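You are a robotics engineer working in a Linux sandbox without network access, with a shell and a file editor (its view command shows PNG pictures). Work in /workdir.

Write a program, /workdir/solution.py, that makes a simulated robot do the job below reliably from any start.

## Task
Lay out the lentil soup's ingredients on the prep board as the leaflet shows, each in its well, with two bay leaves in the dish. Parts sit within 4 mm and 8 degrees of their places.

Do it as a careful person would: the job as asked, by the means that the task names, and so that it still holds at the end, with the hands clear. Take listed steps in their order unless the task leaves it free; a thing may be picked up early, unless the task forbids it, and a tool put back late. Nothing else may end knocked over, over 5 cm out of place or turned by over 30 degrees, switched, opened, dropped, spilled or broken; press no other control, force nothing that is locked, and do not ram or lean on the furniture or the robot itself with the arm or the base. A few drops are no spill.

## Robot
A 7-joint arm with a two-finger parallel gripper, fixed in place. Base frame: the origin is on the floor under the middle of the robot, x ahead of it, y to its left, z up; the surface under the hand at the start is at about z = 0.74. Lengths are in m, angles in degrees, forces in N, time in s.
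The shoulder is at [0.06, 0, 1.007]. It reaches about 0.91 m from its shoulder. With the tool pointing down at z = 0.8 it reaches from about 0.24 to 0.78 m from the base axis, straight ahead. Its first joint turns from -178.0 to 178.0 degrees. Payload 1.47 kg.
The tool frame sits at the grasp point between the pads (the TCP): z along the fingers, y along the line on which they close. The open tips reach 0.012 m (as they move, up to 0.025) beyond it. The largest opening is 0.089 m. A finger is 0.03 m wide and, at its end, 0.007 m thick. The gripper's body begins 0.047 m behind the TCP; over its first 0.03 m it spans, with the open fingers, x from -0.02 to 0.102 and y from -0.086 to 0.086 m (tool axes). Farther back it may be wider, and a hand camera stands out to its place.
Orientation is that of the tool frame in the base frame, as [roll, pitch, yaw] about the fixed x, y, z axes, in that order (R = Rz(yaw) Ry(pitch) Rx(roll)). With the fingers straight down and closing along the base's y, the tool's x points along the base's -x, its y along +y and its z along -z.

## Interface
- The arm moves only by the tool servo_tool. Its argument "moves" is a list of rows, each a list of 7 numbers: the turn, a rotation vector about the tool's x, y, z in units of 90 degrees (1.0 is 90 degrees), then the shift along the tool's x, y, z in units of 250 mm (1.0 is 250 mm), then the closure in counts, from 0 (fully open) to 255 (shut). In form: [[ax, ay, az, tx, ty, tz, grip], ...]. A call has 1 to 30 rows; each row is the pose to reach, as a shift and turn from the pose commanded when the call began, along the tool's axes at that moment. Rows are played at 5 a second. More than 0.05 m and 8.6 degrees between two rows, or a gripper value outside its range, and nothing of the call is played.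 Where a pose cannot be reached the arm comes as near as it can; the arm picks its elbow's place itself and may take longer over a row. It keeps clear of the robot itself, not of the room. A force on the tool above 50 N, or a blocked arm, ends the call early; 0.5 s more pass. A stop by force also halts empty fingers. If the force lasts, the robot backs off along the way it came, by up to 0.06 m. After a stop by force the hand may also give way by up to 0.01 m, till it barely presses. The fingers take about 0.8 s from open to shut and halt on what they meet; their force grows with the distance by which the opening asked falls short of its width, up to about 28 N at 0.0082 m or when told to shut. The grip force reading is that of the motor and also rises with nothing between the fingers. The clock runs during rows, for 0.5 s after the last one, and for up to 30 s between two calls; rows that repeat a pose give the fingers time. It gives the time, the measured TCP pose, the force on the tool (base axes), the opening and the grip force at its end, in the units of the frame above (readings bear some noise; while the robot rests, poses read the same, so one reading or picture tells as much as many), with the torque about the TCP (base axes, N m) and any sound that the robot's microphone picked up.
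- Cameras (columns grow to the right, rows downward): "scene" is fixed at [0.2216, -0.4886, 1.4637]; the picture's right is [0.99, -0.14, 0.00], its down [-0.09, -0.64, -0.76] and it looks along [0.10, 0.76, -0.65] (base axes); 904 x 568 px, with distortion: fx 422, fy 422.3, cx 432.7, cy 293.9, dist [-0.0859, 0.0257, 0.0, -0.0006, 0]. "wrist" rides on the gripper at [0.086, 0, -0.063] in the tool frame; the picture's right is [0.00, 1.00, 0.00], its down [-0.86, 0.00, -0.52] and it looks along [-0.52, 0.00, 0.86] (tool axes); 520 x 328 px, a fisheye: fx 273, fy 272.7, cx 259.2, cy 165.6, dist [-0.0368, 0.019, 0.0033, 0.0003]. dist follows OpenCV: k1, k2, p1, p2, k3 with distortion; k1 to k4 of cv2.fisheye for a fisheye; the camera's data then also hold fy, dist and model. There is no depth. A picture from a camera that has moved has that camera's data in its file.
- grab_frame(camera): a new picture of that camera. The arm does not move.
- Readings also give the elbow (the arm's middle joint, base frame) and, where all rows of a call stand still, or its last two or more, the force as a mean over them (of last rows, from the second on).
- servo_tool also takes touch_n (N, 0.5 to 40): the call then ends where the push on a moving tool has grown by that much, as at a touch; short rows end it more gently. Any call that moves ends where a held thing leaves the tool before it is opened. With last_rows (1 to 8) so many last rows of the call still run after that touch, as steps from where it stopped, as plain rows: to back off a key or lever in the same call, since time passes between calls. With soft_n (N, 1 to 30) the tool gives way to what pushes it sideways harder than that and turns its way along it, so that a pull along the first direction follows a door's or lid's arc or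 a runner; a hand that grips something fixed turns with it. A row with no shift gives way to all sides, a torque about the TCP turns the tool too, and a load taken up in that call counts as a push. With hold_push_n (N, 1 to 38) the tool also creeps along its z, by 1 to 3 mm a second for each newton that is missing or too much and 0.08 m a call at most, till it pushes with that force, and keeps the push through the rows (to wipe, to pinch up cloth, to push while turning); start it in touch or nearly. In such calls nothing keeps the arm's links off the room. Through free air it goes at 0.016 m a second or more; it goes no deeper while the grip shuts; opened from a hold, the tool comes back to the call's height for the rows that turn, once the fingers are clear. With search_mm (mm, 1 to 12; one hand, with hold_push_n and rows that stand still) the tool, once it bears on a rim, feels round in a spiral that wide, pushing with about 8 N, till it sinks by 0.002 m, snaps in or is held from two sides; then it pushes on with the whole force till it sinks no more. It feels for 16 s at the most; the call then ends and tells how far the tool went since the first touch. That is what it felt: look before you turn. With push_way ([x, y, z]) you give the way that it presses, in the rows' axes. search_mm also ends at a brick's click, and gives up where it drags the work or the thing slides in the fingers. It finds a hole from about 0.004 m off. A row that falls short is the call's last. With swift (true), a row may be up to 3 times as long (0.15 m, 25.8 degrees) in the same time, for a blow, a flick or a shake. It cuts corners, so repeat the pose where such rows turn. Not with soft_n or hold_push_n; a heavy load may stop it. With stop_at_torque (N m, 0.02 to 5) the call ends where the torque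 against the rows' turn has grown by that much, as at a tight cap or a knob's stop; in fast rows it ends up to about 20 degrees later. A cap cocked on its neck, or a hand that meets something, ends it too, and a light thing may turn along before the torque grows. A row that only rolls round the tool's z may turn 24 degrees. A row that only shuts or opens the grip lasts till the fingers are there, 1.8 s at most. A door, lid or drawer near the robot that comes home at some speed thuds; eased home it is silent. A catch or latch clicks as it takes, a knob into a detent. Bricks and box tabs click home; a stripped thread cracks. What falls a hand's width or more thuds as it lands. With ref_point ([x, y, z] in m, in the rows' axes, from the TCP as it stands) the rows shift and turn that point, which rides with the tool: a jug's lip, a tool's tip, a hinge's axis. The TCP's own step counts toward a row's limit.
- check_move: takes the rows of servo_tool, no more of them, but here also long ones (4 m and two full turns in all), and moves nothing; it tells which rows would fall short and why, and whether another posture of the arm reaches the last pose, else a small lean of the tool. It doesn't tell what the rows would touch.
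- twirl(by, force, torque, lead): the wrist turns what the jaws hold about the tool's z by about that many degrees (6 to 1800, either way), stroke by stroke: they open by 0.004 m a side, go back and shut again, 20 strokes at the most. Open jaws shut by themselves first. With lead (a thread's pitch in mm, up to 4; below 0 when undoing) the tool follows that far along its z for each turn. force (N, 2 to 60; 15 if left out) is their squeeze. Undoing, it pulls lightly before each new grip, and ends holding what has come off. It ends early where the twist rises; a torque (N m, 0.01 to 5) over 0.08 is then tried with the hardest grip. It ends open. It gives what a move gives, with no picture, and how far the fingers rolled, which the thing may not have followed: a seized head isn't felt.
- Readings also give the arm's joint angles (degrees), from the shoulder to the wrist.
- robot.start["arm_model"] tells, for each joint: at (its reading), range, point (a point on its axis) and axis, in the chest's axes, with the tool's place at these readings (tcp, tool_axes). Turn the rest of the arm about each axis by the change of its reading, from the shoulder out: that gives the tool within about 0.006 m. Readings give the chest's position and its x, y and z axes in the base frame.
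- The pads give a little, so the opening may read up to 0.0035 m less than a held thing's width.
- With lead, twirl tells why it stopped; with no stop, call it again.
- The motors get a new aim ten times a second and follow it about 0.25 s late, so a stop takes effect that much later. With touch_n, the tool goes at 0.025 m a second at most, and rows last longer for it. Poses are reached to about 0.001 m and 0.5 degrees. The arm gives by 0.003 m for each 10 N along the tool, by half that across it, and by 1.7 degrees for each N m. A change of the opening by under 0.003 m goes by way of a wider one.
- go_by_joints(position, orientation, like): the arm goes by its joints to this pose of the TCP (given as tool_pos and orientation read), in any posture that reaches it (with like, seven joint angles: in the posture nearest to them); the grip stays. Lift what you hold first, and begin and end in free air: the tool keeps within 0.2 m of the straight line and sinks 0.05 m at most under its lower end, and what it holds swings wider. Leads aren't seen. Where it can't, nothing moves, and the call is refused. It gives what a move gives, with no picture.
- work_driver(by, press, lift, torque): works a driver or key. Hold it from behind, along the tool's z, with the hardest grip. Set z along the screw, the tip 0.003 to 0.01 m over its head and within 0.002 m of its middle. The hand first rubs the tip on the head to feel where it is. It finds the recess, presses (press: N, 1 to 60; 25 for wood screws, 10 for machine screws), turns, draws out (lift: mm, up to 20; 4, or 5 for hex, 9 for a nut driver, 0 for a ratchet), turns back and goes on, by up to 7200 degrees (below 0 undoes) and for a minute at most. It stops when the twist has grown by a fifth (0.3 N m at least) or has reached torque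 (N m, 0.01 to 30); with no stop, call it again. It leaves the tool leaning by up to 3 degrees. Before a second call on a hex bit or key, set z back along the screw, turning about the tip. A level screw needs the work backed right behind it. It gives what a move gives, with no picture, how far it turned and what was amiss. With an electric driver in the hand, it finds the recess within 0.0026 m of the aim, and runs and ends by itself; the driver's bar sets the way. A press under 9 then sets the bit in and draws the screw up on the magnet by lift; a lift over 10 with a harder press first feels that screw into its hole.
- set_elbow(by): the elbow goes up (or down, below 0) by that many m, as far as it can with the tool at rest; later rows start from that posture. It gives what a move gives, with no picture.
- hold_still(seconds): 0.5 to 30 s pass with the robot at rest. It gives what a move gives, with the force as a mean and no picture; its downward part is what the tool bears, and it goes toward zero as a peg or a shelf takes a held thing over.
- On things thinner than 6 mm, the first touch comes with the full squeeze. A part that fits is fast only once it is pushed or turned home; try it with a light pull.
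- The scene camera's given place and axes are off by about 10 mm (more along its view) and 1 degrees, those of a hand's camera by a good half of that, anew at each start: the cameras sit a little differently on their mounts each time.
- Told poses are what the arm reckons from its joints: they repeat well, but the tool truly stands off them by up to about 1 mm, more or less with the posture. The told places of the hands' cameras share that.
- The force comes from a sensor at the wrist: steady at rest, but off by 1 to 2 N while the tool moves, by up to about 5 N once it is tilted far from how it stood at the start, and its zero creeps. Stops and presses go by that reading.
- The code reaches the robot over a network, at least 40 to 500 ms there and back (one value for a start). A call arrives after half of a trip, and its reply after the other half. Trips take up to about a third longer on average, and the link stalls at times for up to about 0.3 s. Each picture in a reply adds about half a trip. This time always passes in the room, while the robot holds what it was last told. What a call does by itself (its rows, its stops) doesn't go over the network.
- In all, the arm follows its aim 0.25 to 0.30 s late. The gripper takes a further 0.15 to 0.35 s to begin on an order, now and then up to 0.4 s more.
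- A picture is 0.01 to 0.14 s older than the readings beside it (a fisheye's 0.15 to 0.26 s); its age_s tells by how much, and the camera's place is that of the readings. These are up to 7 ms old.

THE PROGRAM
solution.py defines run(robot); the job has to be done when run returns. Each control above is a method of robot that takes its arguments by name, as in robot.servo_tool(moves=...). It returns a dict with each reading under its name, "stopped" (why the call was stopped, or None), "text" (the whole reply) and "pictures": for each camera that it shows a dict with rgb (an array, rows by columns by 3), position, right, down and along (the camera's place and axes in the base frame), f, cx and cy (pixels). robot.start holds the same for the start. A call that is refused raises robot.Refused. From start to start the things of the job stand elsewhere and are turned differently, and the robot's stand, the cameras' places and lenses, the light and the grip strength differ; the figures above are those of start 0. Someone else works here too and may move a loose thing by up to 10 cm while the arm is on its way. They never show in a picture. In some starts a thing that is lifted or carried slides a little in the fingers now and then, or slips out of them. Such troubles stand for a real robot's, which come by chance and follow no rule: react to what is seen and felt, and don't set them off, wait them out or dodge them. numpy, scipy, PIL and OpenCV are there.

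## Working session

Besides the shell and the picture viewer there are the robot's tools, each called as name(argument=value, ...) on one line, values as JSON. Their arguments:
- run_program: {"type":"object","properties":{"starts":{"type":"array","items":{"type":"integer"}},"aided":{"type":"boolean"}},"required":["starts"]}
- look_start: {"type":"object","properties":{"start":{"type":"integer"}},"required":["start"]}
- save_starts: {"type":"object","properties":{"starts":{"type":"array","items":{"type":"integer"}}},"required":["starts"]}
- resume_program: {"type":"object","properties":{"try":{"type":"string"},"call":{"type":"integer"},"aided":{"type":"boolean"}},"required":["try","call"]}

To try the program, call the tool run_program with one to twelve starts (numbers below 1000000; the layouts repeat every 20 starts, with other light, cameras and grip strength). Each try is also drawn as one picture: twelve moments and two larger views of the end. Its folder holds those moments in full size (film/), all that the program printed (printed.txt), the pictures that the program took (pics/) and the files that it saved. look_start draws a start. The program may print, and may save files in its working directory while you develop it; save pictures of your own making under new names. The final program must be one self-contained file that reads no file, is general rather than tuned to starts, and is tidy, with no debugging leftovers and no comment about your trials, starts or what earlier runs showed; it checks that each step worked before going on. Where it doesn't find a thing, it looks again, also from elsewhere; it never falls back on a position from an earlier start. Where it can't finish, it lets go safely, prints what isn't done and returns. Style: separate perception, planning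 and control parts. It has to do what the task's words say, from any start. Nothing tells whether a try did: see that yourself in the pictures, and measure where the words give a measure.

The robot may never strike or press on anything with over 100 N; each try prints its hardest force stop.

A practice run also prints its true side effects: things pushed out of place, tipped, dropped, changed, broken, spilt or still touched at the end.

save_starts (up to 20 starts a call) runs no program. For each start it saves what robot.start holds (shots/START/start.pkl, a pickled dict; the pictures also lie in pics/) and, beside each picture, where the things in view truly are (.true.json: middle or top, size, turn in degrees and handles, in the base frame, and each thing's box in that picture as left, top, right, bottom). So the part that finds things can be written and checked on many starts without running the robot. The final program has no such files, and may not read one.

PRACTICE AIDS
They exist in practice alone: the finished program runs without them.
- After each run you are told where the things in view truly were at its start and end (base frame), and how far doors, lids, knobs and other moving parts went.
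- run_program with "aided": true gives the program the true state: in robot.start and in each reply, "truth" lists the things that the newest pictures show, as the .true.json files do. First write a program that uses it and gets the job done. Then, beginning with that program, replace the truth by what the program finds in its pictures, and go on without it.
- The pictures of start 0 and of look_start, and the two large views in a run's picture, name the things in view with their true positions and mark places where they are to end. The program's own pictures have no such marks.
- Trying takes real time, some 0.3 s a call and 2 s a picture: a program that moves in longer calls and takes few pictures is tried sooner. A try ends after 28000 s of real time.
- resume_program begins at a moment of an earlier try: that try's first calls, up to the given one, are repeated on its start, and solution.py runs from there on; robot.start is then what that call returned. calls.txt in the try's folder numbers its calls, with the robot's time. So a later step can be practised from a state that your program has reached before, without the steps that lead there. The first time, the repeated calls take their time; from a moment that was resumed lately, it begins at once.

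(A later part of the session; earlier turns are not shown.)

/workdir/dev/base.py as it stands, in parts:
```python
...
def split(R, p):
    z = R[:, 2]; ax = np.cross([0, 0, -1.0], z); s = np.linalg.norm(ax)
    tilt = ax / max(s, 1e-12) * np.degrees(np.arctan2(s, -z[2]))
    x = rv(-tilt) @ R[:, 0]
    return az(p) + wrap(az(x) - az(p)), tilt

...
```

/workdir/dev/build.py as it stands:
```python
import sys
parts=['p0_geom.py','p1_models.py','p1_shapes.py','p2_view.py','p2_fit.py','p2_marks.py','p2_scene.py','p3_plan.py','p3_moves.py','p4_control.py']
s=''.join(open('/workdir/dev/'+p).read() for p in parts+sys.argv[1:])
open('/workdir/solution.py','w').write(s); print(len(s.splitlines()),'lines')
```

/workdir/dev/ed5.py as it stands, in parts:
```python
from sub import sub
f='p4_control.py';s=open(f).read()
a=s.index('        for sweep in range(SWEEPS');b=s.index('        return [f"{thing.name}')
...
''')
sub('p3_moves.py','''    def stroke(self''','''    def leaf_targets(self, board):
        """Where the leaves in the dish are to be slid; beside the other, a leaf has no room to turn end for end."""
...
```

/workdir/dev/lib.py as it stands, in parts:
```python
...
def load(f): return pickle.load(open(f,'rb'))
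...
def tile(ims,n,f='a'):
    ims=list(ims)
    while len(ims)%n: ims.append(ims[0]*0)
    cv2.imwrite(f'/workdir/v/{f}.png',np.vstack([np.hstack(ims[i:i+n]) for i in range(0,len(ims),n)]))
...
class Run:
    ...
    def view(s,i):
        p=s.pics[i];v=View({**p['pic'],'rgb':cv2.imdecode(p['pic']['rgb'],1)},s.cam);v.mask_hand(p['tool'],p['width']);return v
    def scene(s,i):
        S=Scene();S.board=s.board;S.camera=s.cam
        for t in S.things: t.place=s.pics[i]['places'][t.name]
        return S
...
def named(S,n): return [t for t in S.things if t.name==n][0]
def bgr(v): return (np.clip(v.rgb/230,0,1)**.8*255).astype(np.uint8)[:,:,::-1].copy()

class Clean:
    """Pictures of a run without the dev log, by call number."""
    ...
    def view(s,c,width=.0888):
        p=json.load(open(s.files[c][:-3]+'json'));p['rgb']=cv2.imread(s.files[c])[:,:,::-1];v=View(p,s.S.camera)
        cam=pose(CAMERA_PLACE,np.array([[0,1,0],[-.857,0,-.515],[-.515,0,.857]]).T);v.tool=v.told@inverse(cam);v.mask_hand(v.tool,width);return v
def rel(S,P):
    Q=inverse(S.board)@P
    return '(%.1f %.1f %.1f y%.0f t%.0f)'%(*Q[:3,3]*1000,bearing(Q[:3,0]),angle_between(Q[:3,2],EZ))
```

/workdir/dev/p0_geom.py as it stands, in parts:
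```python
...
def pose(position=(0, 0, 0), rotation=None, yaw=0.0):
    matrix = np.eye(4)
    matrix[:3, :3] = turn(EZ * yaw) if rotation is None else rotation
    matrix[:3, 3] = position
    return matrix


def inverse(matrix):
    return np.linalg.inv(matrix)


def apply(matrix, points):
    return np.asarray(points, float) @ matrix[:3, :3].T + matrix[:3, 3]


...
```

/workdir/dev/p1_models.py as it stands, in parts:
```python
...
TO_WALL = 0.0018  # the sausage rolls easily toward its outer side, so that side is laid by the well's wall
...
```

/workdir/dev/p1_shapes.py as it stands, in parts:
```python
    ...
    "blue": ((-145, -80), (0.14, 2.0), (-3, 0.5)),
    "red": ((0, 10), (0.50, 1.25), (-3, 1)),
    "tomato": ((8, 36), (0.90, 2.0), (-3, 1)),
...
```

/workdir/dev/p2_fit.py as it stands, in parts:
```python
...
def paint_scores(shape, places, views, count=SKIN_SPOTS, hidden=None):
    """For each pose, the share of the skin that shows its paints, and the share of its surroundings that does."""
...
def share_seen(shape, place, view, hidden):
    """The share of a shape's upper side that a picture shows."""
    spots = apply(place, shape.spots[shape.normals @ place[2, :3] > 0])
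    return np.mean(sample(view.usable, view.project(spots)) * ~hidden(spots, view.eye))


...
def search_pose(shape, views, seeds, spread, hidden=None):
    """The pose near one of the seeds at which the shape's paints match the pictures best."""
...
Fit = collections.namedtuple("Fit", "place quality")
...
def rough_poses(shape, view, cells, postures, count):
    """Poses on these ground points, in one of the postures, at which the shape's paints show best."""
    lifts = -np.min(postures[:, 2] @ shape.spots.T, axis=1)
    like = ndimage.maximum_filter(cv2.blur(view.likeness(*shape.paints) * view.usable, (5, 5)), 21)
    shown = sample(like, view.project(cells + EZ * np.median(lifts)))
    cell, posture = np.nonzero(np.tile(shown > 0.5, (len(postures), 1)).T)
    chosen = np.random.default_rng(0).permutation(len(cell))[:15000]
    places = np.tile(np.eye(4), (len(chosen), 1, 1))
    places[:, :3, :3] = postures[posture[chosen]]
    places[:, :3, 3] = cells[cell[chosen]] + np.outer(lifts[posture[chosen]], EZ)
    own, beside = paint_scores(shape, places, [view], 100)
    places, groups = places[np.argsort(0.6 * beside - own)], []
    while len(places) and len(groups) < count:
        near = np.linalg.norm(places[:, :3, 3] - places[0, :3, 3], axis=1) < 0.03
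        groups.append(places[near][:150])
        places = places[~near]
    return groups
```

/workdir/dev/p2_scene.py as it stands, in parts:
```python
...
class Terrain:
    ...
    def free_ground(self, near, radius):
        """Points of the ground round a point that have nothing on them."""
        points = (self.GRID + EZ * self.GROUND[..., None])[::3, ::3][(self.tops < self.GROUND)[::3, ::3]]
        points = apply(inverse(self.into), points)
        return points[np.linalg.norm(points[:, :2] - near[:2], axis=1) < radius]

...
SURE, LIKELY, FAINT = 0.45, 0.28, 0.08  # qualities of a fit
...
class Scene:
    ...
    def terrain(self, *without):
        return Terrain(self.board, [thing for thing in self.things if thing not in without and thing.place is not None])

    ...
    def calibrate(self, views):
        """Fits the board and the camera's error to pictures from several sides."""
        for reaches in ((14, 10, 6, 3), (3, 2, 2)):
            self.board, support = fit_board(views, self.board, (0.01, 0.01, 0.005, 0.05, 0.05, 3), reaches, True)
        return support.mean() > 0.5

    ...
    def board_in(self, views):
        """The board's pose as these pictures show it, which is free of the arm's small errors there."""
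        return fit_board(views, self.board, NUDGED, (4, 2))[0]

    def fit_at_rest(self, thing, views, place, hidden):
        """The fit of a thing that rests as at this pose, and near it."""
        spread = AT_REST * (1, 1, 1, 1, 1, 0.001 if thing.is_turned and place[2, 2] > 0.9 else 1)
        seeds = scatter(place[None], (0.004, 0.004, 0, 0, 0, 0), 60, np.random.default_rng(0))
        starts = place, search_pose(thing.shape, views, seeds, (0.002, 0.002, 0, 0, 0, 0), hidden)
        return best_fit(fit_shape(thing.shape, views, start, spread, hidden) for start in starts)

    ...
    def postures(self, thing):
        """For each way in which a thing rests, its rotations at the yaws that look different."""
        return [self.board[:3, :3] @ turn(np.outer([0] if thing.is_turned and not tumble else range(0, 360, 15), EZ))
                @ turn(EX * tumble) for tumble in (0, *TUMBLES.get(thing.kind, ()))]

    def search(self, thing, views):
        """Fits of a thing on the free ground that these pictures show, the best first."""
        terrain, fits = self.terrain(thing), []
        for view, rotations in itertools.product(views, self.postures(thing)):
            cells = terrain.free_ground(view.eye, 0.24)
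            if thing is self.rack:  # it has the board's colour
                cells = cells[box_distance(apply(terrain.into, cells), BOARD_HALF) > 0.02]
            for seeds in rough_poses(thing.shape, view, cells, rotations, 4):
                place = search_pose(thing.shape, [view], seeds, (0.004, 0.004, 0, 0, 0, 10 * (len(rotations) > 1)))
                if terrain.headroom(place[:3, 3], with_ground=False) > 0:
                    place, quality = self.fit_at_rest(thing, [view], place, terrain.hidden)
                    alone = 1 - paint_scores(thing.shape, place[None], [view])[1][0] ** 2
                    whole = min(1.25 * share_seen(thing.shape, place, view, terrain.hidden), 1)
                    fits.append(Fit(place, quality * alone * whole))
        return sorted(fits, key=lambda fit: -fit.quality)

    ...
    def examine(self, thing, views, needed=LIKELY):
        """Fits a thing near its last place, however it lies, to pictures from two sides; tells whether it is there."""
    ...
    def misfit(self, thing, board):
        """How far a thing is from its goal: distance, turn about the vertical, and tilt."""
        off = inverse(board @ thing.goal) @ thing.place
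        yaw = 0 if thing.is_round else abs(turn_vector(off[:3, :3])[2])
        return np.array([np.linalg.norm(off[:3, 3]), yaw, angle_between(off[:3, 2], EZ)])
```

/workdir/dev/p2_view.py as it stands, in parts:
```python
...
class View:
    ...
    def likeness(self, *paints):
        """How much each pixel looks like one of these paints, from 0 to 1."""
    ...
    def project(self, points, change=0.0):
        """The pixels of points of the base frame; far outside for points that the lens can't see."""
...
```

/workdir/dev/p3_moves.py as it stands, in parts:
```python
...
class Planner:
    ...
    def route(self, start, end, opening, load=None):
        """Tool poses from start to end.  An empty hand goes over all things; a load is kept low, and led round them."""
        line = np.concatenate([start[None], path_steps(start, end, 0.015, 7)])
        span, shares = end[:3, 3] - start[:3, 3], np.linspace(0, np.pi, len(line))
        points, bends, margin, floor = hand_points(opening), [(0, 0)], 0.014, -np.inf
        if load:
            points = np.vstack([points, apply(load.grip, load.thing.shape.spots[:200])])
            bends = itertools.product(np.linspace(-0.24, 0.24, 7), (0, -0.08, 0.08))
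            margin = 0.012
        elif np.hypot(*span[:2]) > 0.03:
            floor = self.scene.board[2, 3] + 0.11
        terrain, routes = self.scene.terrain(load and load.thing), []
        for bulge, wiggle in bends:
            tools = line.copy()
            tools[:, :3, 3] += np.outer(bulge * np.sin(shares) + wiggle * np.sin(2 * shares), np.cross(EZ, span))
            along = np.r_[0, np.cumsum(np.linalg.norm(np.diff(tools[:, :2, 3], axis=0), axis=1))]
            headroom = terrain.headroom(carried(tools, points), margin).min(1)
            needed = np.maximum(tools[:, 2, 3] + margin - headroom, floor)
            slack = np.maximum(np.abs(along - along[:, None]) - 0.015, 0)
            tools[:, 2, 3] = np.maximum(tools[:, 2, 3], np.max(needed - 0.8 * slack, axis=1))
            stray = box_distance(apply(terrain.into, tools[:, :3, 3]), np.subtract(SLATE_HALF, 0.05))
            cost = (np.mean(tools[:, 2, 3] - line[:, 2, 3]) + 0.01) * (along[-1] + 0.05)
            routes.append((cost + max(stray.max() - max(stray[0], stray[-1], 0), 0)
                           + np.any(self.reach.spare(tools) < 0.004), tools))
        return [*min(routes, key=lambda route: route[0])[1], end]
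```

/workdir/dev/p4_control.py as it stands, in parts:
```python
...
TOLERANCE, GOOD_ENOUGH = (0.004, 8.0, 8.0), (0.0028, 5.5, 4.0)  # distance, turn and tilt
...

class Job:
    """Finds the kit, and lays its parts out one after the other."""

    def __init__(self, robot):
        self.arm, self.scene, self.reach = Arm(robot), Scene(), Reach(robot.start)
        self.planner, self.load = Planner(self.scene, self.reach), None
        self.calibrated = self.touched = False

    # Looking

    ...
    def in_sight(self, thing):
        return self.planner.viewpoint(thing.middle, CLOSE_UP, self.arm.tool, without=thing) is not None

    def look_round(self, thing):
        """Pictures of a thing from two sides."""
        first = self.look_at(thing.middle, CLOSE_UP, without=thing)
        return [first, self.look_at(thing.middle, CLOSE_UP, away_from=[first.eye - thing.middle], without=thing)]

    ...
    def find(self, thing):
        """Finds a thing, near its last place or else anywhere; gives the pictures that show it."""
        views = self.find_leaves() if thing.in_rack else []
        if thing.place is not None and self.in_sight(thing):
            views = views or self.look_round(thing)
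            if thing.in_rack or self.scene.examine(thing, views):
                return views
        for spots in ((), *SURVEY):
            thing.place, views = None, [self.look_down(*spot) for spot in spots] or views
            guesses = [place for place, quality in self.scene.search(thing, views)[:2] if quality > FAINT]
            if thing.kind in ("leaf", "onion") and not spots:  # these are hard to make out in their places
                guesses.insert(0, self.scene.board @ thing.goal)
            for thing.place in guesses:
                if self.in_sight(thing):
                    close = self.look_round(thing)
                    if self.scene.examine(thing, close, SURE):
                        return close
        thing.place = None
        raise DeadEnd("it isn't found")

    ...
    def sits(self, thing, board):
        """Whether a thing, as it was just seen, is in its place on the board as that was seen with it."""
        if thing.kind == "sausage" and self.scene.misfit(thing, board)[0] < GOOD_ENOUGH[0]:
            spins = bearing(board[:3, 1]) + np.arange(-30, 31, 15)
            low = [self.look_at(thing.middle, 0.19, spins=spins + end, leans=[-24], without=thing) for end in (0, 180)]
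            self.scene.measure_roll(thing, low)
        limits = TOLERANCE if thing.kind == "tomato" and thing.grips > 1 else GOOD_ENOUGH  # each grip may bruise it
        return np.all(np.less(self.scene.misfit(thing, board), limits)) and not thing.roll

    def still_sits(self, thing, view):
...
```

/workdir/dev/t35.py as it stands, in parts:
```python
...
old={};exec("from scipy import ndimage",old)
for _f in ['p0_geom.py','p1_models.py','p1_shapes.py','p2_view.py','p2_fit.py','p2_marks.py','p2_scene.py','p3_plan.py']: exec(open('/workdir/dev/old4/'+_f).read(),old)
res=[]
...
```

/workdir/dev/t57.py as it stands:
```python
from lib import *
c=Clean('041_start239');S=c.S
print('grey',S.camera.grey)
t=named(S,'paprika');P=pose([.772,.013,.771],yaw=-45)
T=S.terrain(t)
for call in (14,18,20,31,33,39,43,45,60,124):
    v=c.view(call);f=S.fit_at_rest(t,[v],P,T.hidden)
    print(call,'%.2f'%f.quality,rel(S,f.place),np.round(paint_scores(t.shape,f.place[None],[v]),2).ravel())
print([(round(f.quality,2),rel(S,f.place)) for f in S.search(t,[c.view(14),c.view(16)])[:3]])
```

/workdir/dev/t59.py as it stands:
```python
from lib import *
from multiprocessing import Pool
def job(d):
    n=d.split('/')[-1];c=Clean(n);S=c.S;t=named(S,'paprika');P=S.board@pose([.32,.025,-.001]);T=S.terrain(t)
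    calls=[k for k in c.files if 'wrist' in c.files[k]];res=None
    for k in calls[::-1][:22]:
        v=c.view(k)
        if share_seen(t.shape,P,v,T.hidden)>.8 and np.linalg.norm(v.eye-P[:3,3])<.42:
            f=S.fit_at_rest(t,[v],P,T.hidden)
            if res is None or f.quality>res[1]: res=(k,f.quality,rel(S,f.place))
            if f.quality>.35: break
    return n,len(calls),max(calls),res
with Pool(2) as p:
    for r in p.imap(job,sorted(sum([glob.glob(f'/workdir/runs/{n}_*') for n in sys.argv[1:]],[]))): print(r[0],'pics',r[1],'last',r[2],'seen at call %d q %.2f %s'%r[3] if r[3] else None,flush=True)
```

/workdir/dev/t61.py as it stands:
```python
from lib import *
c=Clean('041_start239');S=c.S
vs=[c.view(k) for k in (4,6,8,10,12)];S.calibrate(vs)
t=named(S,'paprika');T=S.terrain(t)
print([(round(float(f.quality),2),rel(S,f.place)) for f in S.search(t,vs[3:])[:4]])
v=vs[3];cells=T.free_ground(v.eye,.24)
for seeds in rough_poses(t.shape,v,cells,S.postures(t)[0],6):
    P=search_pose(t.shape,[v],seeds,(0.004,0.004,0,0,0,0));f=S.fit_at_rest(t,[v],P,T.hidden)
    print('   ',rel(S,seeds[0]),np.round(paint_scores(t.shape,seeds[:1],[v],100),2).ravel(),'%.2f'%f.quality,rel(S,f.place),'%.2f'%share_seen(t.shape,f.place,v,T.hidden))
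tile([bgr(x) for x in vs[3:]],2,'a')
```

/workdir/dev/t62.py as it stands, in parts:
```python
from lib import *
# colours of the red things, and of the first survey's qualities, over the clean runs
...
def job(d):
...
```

View /workdir/v/a.png

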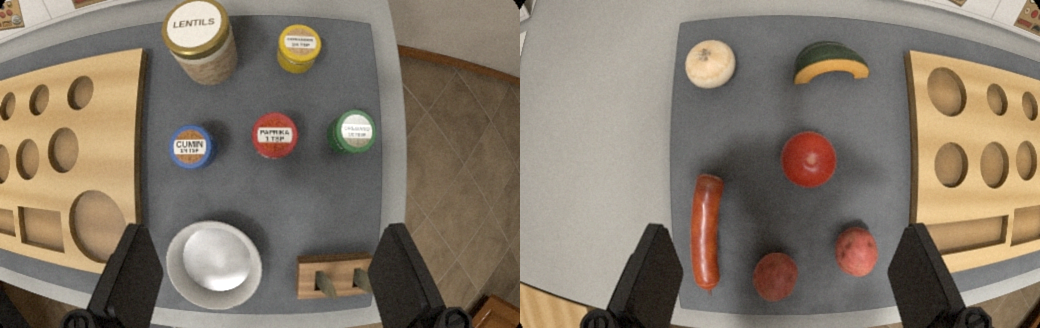

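```bash
cd /workdir/dev && mkdir -p old8 && cp p*.py old8/ && python3 - <<'EOF'
def sub(f,a,b):
    s=open(f).read();assert s.count(a)==1,(f,a,s.count(a));open(f,'w').write(s.replace(a,b))
sub('p2_fit.py',"""    like = ndimage.maximum_filter(cv2.blur(view.likeness(*shape.paints) * view.usable, (5, 5)), 21)
""","""    window = 51 if shape.label else 21  # in pixels; a label covers the paint in the middle
    like = ndimage.maximum_filter(cv2.blur(view.likeness(*shape.paints) * view.usable, (5, 5)), window)
""")
sub('p1_shapes.py','"red": ((0, 10), (0.50, 1.25), (-3, 1))','"red": ((0, 12), (0.50, 1.35), (-3, 1))')
sub('p4_control.py',"""            guesses = [place for place, quality in self.scene.search(thing, views)[:2] if quality > FAINT]
            if thing.kind in ("leaf", "onion") and not spots:  # these are hard to make out in their places
                guesses.insert(0, self.scene.board @ thing.goal)
            for thing.place in guesses:
                if self.in_sight(thing):
                    close = self.look_round(thing)
                    if self.scene.examine(thing, close, SURE):
                        return close
""","""            guesses = [fit for fit in self.scene.search(thing, views)[:2] if fit.quality > FAINT]
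            if thing.kind in ("leaf", "onion") and not spots:  # these are hard to make out in their places
                guesses.insert(0, Fit(self.scene.board @ thing.goal, 0))
            for thing.place, quality in guesses:
                if self.in_sight(thing):
                    close = self.look_round(thing)
                    if self.scene.examine(thing, close, LIKELY if quality > SURE else SURE):
                        return close
""")
sub('p3_moves.py','''        """Tool poses from start to end.  An empty hand goes over all things; a load is kept low, and led round them."""
''','''        """Tool poses from start to end, over all things; a load is kept low and led round them, if all are found."""
''')
sub('p3_moves.py',"""        elif np.hypot(*span[:2]) > 0.03:
""","""        if np.hypot(*span[:2]) > 0.03 and (not load or any(thing.place is None for thing in self.scene.things)):
""")
EOF
awk 'length>120' p*.py; python3 t61.py; python3 t57.py; OMP_NUM_THREADS=1 OPENBLAS_NUM_THREADS=1 timeout 500 python3 t62.py 041_ 038_
```

```text
[(0.58, '(320.5 25.0 -1.4 y-0 t0)'), (0.14, '(-233.7 -94.6 -1.0 y0 t0)'), (0.13, '(-233.5 -94.5 -1.0 y-0 t0)'), (0.13, '(-295.6 11.9 -1.0 y0 t0)')]
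    (322.0 24.0 -1.0 y0 t0) [0.71 0.  ] 0.58 (320.5 25.0 -1.4 y-0 t0) 1.00
    (334.0 54.0 -1.0 y0 t0) [0.41 0.06] 0.03 (340.3 51.6 -1.0 y-0 t0) 1.00
    (298.0 -0.0 -1.0 y0 t0) [0.37 0.08] 0.05 (293.1 5.8 -1.0 y-0 t0) 1.00
    (352.0 18.0 -1.0 y0 t0) [0.33 0.05] 0.07 (353.0 32.3 -1.0 y0 t0) 1.00
    (304.0 48.0 -1.0 y0 t0) [0.3  0.08] 0.03 (306.0 54.9 -1.0 y-0 t0) 1.00
    (328.0 -6.0 -1.0 y0 t0) [0.28 0.08] 0.05 (334.1 -5.0 -1.0 y-0 t0) 1.00
grey [83.9956 83.7344 82.6489]
14 0.65 (320.5 25.2 -2.7 y0 t0) [0.73 0.  ]
18 0.46 (319.9 24.8 -2.1 y0 t0) [0.64 0.  ]
20 0.49 (320.3 25.8 -1.1 y0 t0) [0.66 0.  ]
31 0.32 (320.1 25.4 -1.7 y0 t0) [0.49 0.  ]
33 0.63 (319.8 25.0 -1.8 y0 t0) [0.71 0.  ]
39 0.51 (319.9 25.5 -2.4 y0 t0) [0.58 0.  ]
43 0.53 (320.0 25.3 -1.9 y0 t0) [0.68 0.  ]
45 0.47 (319.9 25.6 -1.8 y0 t0) [0.61 0.  ]
60 0.43 (319.7 25.0 -2.7 y0 t0) [0.59 0.  ]
124 0.57 (320.0 25.4 -1.9 y0 t0) [0.7 0. ]
[(np.float64(0.63), '(320.4 25.1 -1.5 y-0 t0)'), (np.float64(0.11), '(-242.5 -100.0 -1.0 y-0 t0)'), (np.float64(0.08), '(-240.9 -105.3 -1.0 y-0 t0)')]
038_start220 papr 0.57 rack 0.57 jar 0.59 cori 0.64 cumi 0.64 oreg 0.37 toma 0.76 onio 0.86 firs 0.80 seco 0.65 squa 0.67 saus 0.49 dish 0.17
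038_start221 papr 0.64 rack 0.66 jar 0.61 cori 0.71 cumi 0.68 oreg 0.61 toma 0.78 onio 0.87 firs 0.76 seco 0.68 squa 0.73 saus 0.60 dish 0.87
038_start222 papr 0.61 rack 0.56 jar 0.73 cori 0.70 cumi 0.68 oreg 0.51 toma 0.78 onio 0.89 firs 0.84 seco 0.75 squa 0.72 saus 0.64 dish 0.89
038_start223 papr 0.58 rack 0.63 jar 0.74 cori 0.71 cumi 0.70 oreg 0.63 toma 0.78 onio 0.87 firs 0.83 seco 0.71 squa 0.75 saus 0.54 dish 0.88
038_start224 papr 0.62 rack 0.59 jar 0.60 cori 0.68 cumi 0.66 oreg 0.52 toma 0.76 onio 0.88 firs 0.80 seco 0.70 squa 0.73 saus 0.60 dish 0.87
038_start225 papr 0.64 rack 0.54 jar 0.67 cori 0.69 cumi 0.66 oreg 0.42 toma 0.75 onio 0.88 firs 0.78 seco 0.58 squa 0.62 saus 0.57 dish 0.74
038_start226 papr 0.63 rack 0.54 jar 0.71 cori 0.68 cumi 0.68 oreg 0.56 toma 0.77 onio 0.85 firs 0.83 seco 0.64 squa 0.73 saus 0.68 dish 0.82
038_start227 papr 0.62 rack 0.52 jar 0.61 cori 0.68 cumi 0.65 oreg 0.48 toma 0.75 onio 0.86 firs 0.79 seco 0.61 squa 0.66 saus 0.55 dish 0.88
038_start228 papr 0.59 rack 0.58 jar 0.68 cori 0.68 cumi 0.68 oreg 0.49 toma 0.77 onio 0.88 firs 0.85 seco 0.67 squa 0.73 saus 0.60 dish 0.88
038_start229 papr 0.66 rack 0.52 jar 0.70 cori 0.69 cumi 0.70 oreg 0.56 toma 0.78 onio 0.89 firs 0.78 seco 0.67 squa 0.71 saus 0.60 dish 0.89
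041_start230 papr 0.65 rack 0.59 jar 0.66 cori 0.68 cumi 0.69 oreg 0.52 toma 0.77 onio 0.88 firs 0.81 seco 0.67 squa 0.74 saus 0.54 dish 0.89
041_start231 papr 0.64 rack 0.53 jar 0.60 cori 0.69 cumi 0.66 oreg 0.59 toma 0.75 onio 0.87 firs 0.84 seco 0.69 squa 0.69 saus 0.63 dish 0.88
041_start232 papr 0.61 rack 0.52 jar 0.63 cori 0.66 cumi 0.69 oreg 0.60 toma 0.76 onio 0.88 firs 0.80 seco 0.71 squa 0.73 saus 0.59 dish 0.87
041_start233 papr 0.63 rack 0.61 jar 0.72 cori 0.69 cumi 0.68 oreg 0.56 toma 0.78 onio 0.88 firs 0.84 seco 0.69 squa 0.74 saus 0.66 dish 0.85
041_start234 papr 0.65 rack 0.55 jar 0.60 cori 0.70 cumi 0.66 oreg 0.52 toma 0.78 onio 0.89 firs 0.77 seco 0.73 squa 0.74 saus 0.67 dish 0.82
041_start235 papr 0.60 rack 0.63 jar 0.69 cori 0.70 cumi 0.66 oreg 0.50 toma 0.76 onio 0.86 firs 0.74 seco 0.70 squa 0.70 saus 0.54 dish 0.84
041_start236 papr 0.65 rack 0.65 jar 0.58 cori 0.70 cumi 0.66 oreg 0.51 toma 0.73 onio 0.87 firs 0.80 seco 0.66 squa 0.71 saus 0.57 dish 0.86
041_start237 papr 0.62 rack 0.68 jar 0.68 cori 0.69 cumi 0.64 oreg 0.57 toma 0.77 onio 0.86 firs 0.83 seco 0.61 squa 0.74 saus 0.56 dish 0.85
041_start238 papr 0.53 rack 0.62 jar 0.68 cori 0.68 cumi 0.71 oreg 0.57 toma 0.78 onio 0.87 firs 0.85 seco 0.69 squa 0.74 saus 0.64 dish 0.82
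041_start239 papr 0.58 rack 0.50 jar 0.71 cori 0.67 cumi 0.68 oreg 0.54 toma 0.77 onio 0.88 firs 0.79 seco 0.67 squa 0.68 saus 0.60 dish 0.88
```

```bash
cd /workdir/dev && cat > t63.py <<'EOF'
from lib import *
c=Clean('038_start220');S=c.S
vs=[c.view(k) for k in [k for k in c.files if 'wrist' in c.files[k]][:5]];S.calibrate(vs)
t=S.dish;T=S.terrain(t);v=vs[3];cells=T.free_ground(v.eye,.24)
P=S.board@pose([.262,-.1,-.0055]);print('true',paint_scores(t.shape,P[None],[v],100).ravel(),S.fit_at_rest(t,[v],P,T.hidden).quality)
for seeds in rough_poses(t.shape,v,cells,S.postures(t)[0],6):
    P=search_pose(t.shape,[v],seeds,(0.004,0.004,0,0,0,0));f=S.fit_at_rest(t,[v],P,T.hidden)
    print('   ',rel(S,seeds[0]),np.round(paint_scores(t.shape,seeds[:1],[v],100),2).ravel(),'%.2f'%f.quality,rel(S,f.place),'%.2f'%share_seen(t.shape,f.place,v,T.hidden))
tile([bgr(v),np.dstack([np.uint8(v.likeness('china')*255)]*3)],2,'a')
EOF
python3 t63.py
cat > t64.py <<'EOF'
from lib import *
from multiprocessing import Pool
def job(d):
    n=d.split('/')[-1];c=Clean(n);S=c.S;w=[k for k in c.files if 'wrist' in c.files[k]]
    S.calibrate([c.view(k) for k in w[:5]]);t=named(S,'sausage');out=[]
    for o in S.parts[:10]: o.place=S.board@o.goal
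    T=S.terrain(t);near=[]
    for k in w[40:]:
        v=c.view(k);px=v.project(t.middle)
        if np.linalg.norm(px-v.middle)<25 and np.linalg.norm(v.eye-t.middle)<.23: near.append((k,v))
    near=[(k,v) for k,v in near if paint_scores(t.shape,t.place[None],[v])[0]>.5]
    for i in range(0,len(near)-1,2):
        vs=[near[i][1],near[i+1][1]];B=S.board_in(vs);f=S.fit_at_rest(t,vs,t.place,T.hidden);Q=inverse(B)@f.place
        out.append('%d: %.1f %.1f q%.2f'%(near[i][0],Q[0,3]*1000+100,Q[1,3]*1000+82,f.quality))
    return n,out
with Pool(2) as p:
    for r in p.imap(job,sorted(glob.glob('/workdir/runs/041_*'))): print(*r,flush=True)
EOF
OMP_NUM_THREADS=1 OPENBLAS_NUM_THREADS=1 timeout 300 python3 t64.py
```

```text
041_start230 ['234: 0.4 2.6 q0.78', '238: 0.7 2.2 q0.68']
041_start231 ['238: 1.5 2.8 q0.78', '242: 1.3 2.6 q0.68']
041_start232 ['230: 1.2 1.4 q0.77', '234: 1.1 1.1 q0.63']
041_start233 ['254: 0.6 2.0 q0.77', '258: 0.7 1.7 q0.68']
041_start234 ['235: -0.5 2.6 q0.72', '239: -0.5 2.5 q0.65']
041_start235 ['268: 0.0 2.8 q0.74', '272: 0.2 2.4 q0.60']
041_start236 ['232: 0.2 1.8 q0.77', '236: 0.4 1.6 q0.66']
041_start237 ['228: -0.2 1.3 q0.77', '232: -0.0 1.1 q0.65']
041_start238 ['229: -0.6 1.4 q0.76', '233: -0.5 1.4 q0.62']
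041_start239 ['290: 0.4 2.8 q0.74', '294: 0.5 2.6 q0.68']Traceback (most recent call last):
  File "/workdir/dev/t63.py", line 5, in <module>
    P=S.board@pose([.262,-.1,-.0055]);print('true',paint_scores(t.shape,P[None],[v],100).ravel(),S.fit_at_rest(t,[v],P,T.hidden).quality)
                                                   ^^^^^^^^^^^^^^^^^^^^^^^^^^^^^^^^^^^^^^^^^^^
AttributeError: 'tuple' object has no attribute 'ravel'
```

View /workdir/v/a.png

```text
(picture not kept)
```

```bash
cd /workdir/dev && sed -i "s/paint_scores(t.shape,P\[None\],\[v\],100).ravel()/np.ravel(paint_scores(t.shape,P[None],[v],100))/" t63.py && python3 t63.py
```

```text
true [0.9702 0.6642] 0.9242210739582976
    (412.0 -186.0 -17.4 y-0 t0) [0.93 0.39] 0.32 (403.3 -184.5 -17.4 y-0 t0) 0.45
    (424.0 -36.0 -5.4 y-0 t0) [0.85 0.37] 0.13 (422.4 -38.5 -5.4 y-0 t0) 0.88
    (160.0 168.0 -5.4 y-0 t0) [0.93 0.51] 0.35 (154.8 173.6 -17.5 y0 t0) 0.54
    (418.0 144.0 -5.4 y-0 t0) [0.91 0.5 ] 0.17 (414.0 145.1 -5.4 y-0 t0) 0.96
    (424.0 180.0 -17.4 y-0 t0) [0.92 0.55] 0.27 (413.0 160.9 -17.4 y-0 t0) 0.64
    (382.0 -186.0 -17.4 y-0 t0) [0.95 0.6 ] 0.17 (390.9 -169.7 -5.4 y0 t0) 0.64
```

View /workdir/v/a.png

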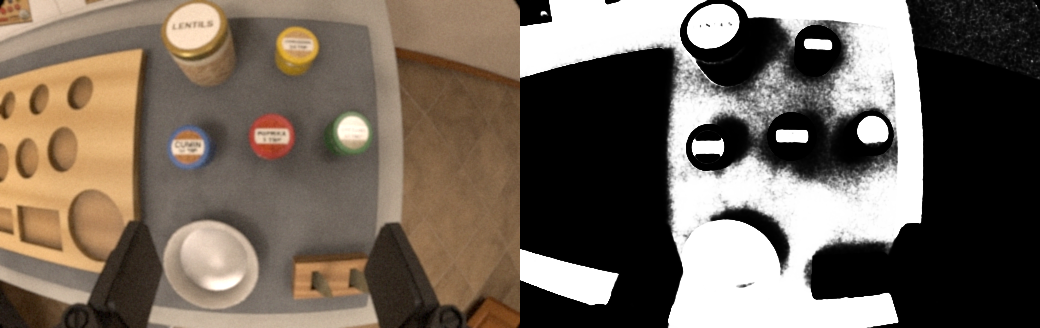

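```bash
cd /workdir/dev && cat > t65.py <<'EOF'
from lib import *
from multiprocessing import Pool
def job(d):
    n=d.split('/')[-1];c=Clean(n);S=c.S;w=[k for k in c.files if 'wrist' in c.files[k]]
    v=c.view(w[3]);t=S.dish;T=S.terrain(t);P=apply(S.board,[.262,-.1,0])
    g=rough_poses(t.shape,v,T.free_ground(v.eye,.24),S.postures(t)[0],30)
    d=[np.linalg.norm(s[0][:2,3]-P[:2]) for s in g];k=int(np.argmin(d))
    return '%s:%d(%d)'%(n[-3:],k,d[k]*1000)
with Pool(2) as p: print(*p.map(job,sorted(sum([glob.glob(f'/workdir/runs/{n}_*') for n in sys.argv[1:]],[]))))
EOF
OMP_NUM_THREADS=1 OPENBLAS_NUM_THREADS=1 timeout 300 python3 t65.py 025 029 038 041
```

```text
200:0(4) 201:0(4) 202:0(2) 203:0(1) 204:0(4) 205:0(1) 206:0(2) 207:0(4) 208:0(1) 209:0(4) 210:0(1) 211:0(1) 212:0(4) 213:0(2) 214:1(3) 215:0(4) 216:0(2) 217:0(2) 218:0(3) 219:0(2) 220:4(3) 221:0(3) 222:0(4) 223:0(2) 224:0(2) 225:1(3) 226:0(2) 227:0(2) 228:0(2) 229:0(3) 230:0(2) 231:0(1) 232:0(4) 233:0(1) 234:0(1) 235:0(2) 236:0(4) 237:0(4) 238:0(1) 239:0(1)
```

```bash
cd /workdir/dev && python3 - <<'EOF'
def sub(f,a,b):
    s=open(f).read();assert s.count(a)==1,(f,a,s.count(a));open(f,'w').write(s.replace(a,b))
sub('p2_scene.py',"""        terrain, fits = self.terrain(thing), []
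""","""        terrain, fits = self.terrain(thing), []
        count = 10 if thing is self.dish else 4  # the table has the dish's colour
""")
sub('p2_scene.py',"rough_poses(thing.shape, view, cells, rotations, 4)","rough_poses(thing.shape, view, cells, rotations, count)")
sub('p4_control.py',"""        limits = TOLERANCE if thing.kind == "tomato" and thing.grips > 1 else GOOD_ENOUGH  # each grip may bruise it
        return np.all(np.less(self.scene.misfit(thing, board), limits)) and not thing.roll
""","""        return np.all(np.less(self.scene.misfit(thing, board), limits_for(thing))) and not thing.roll
""")
sub('p4_control.py',"""class Job:
""",'''def limits_for(thing):
    """The misfit up to which a thing is left where it lies."""
    if thing.kind == "tomato" and thing.grips > 1:  # each grip may bruise it
        return TOLERANCE
    if thing.kind == "sausage":  # its goal by the wall takes up some of the tolerance
        return np.subtract(GOOD_ENOUGH, (TO_WALL / 3, 0, 0))
    return GOOD_ENOUGH


class Job:
''')
EOF
awk 'length>120' p*.py; OMP_NUM_THREADS=1 timeout 100 python3 t62.py 038_start220; cat > x11.py <<'EOF'


_survey = Job.survey
def _lost(self, views):
    _survey(self, views)
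    print("paprika found:", self.scene.things[0].place is not None)
    self.scene.things[0].place = None
Job.survey = _lost
_let_go = Job.let_go
def _noted(self):
    print("let_go", self.load and self.load.thing.name, self.arm.reading["clock"], self.arm.reading["stopped"])
    _let_go(self)
Job.let_go = _noted
EOF
python3 build.py x11.py
```

```text
038_start220 papr 0.57 rack 0.57 jar 0.59 cori 0.64 cumi 0.64 oreg 0.37 toma 0.76 onio 0.86 firs 0.80 seco 0.65 squa 0.67 saus 0.49 dish 0.18
2016 lines
```

run_program(starts=[239], aided=true)

```text
start 239: the program ran to its end; ended at 803 s after 317 calls; force stops 0; side effects: none; picture: runs/042_start239/film.png
truly, at the start (base frame, m): prep board middle [0.528, 0.222, 0.762], turned -45.0 degrees; sausage link middle [0.199, 0.452, 0.766], turned 41.0 degrees; squash quarter middle [0.415, 0.491, 0.772], turned -37.0 degrees; baby potato middle [0.219, 0.374, 0.772], turned 25.0 degrees; baby potato middle [0.293, 0.334, 0.772], turned 60.0 degrees; pearl onion middle [0.323, 0.568, 0.778], turned -25.0 degrees; salad tomato middle [0.323, 0.434, 0.774], turned -45.0 degrees; lentil jar middle [0.786, 0.119, 0.795], turned -45.0 degrees; oregano tin middle [0.829, -0.036, 0.771], turned -45.0 degrees; cumin tin middle [0.712, 0.059, 0.771], turned -45.0 degrees; coriander tin middle [0.853, 0.059, 0.771], turned -45.0 degrees; herb dish middle [0.643, -0.034, 0.766], turned -45.0 degrees; fresh bay leaf middle [0.708, -0.121, 0.787], turned -50.0 degrees; fresh bay leaf middle [0.736, -0.15, 0.787], turned -50.0 degrees
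truly, at the end (base frame, m): prep board middle [0.528, 0.222, 0.762], turned -45.0 degrees; sausage link middle [0.402, 0.236, 0.774], turned -44.0 degrees; squash quarter middle [0.488, 0.146, 0.78], turned -45.0 degrees; baby potato middle [0.539, 0.221, 0.78], turned -46.0 degrees; baby potato middle [0.595, 0.178, 0.78], turned -46.0 degrees; pearl onion middle [0.434, 0.318, 0.786], turned -45.0 degrees; salad tomato middle [0.484, 0.266, 0.782], turned -45.0 degrees; lentil jar middle [0.491, 0.375, 0.803], turned -45.0 degrees; oregano tin middle [0.551, 0.315, 0.779], turned -45.0 degrees; cumin tin middle [0.604, 0.262, 0.779], turned -45.0 degrees; coriander tin middle [0.656, 0.209, 0.779], turned -45.0 degrees; herb dish middle [0.568, 0.082, 0.774], turned -44.0 degrees; fresh bay leaf middle [0.576, 0.089, 0.766], turned -46.0 degrees; fresh bay leaf middle [0.561, 0.074, 0.766], turned -48.0 degrees; slate board middle [0.528, 0.222, 0.759], turned -45.0 degrees; recipe leaflet middle [0.744, 0.446, 0.873], turned -45.0 degrees
paprika found: True
All parts are in their places.
```

```bash
cd /workdir/dev && python3 build.py && cp ../solution.py clean_v5.py
```

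```text
2003 lines
```

```bash
cd /workdir/dev && OMP_NUM_THREADS=1 timeout 60 python3 t59.py 042; sed -i 's/postures(t)\[0\],6)/postures(t)[0],14)/' t63.py; timeout 60 python3 t63.py
```

```text
042_start239 pics 78 last 317 seen at call 317 q 0.55 (319.6 25.2 -1.0 y-0 t0)
true [0.9702 0.6642] 0.9242210739582976
    (412.0 -186.0 -17.4 y-0 t0) [0.93 0.39] 0.32 (403.3 -184.5 -17.4 y-0 t0) 0.45
    (424.0 -36.0 -5.4 y-0 t0) [0.85 0.37] 0.13 (422.4 -38.5 -5.4 y-0 t0) 0.88
    (160.0 168.0 -5.4 y-0 t0) [0.93 0.51] 0.35 (154.8 173.6 -17.5 y0 t0) 0.54
    (418.0 144.0 -5.4 y-0 t0) [0.91 0.5 ] 0.17 (414.0 145.1 -5.4 y-0 t0) 0.96
    (424.0 180.0 -17.4 y-0 t0) [0.92 0.55] 0.27 (413.0 160.9 -17.4 y-0 t0) 0.64
    (382.0 -186.0 -17.4 y-0 t0) [0.95 0.6 ] 0.17 (390.9 -169.7 -5.4 y0 t0) 0.64
    (352.0 -48.0 -5.4 y-0 t0) [0.82 0.4 ] 0.18 (350.2 -50.4 -5.5 y-0 t0) 1.00
    (412.0 96.0 -5.4 y-0 t0) [0.89 0.53] 0.23 (407.7 97.6 -5.6 y0 t0) 1.00
    (130.0 156.0 -5.4 y-0 t0) [0.87 0.5 ] 0.26 (126.6 167.3 -5.3 y0 t0) 0.89
    (220.0 150.0 -5.4 y-0 t0) [0.8  0.39] 0.26 (219.1 141.7 -5.4 y-0 t0) 0.95
    (262.0 -96.0 -5.4 y-0 t0) [0.94 0.62] 0.92 (261.2 -99.4 -5.3 y0 t0) 1.00
    (310.0 180.0 -17.4 y-0 t0) [0.71 0.25] 0.20 (311.8 177.9 -5.4 y-0 t0) 0.59
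    (202.0 -90.0 -5.4 y-0 t0) [0.92 0.6 ] 0.13 (209.1 -99.4 -5.5 y-0 t0) 0.59
    (448.0 -180.0 -17.4 y-0 t0) [0.86 0.53] 0.20 (432.7 -174.9 -5.4 y-0 t0) 0.36
```

```bash
cd /workdir/dev && sed -i 's/count = 10 if thing is self.dish else 4/count = 20 if thing is self.dish else 4/' p2_scene.py && python3 build.py && cp ../solution.py clean_v5.py && python3 -m py_compile ../solution.py && grep -n "count = 20" ../solution.py && tail -8 ../solution.py && awk 'length>120' ../solution.py
```

```text
2003 lines
1034:        count = 20 if thing is self.dish else 4  # the table has the dish's colour


def run(robot):
    try:
        faults = Job(robot).carry_out()
    except Trouble as trouble:
        faults = [str(trouble)]
    print("Not done: " + "; ".join(faults) if faults else "All parts are in their places.")
```

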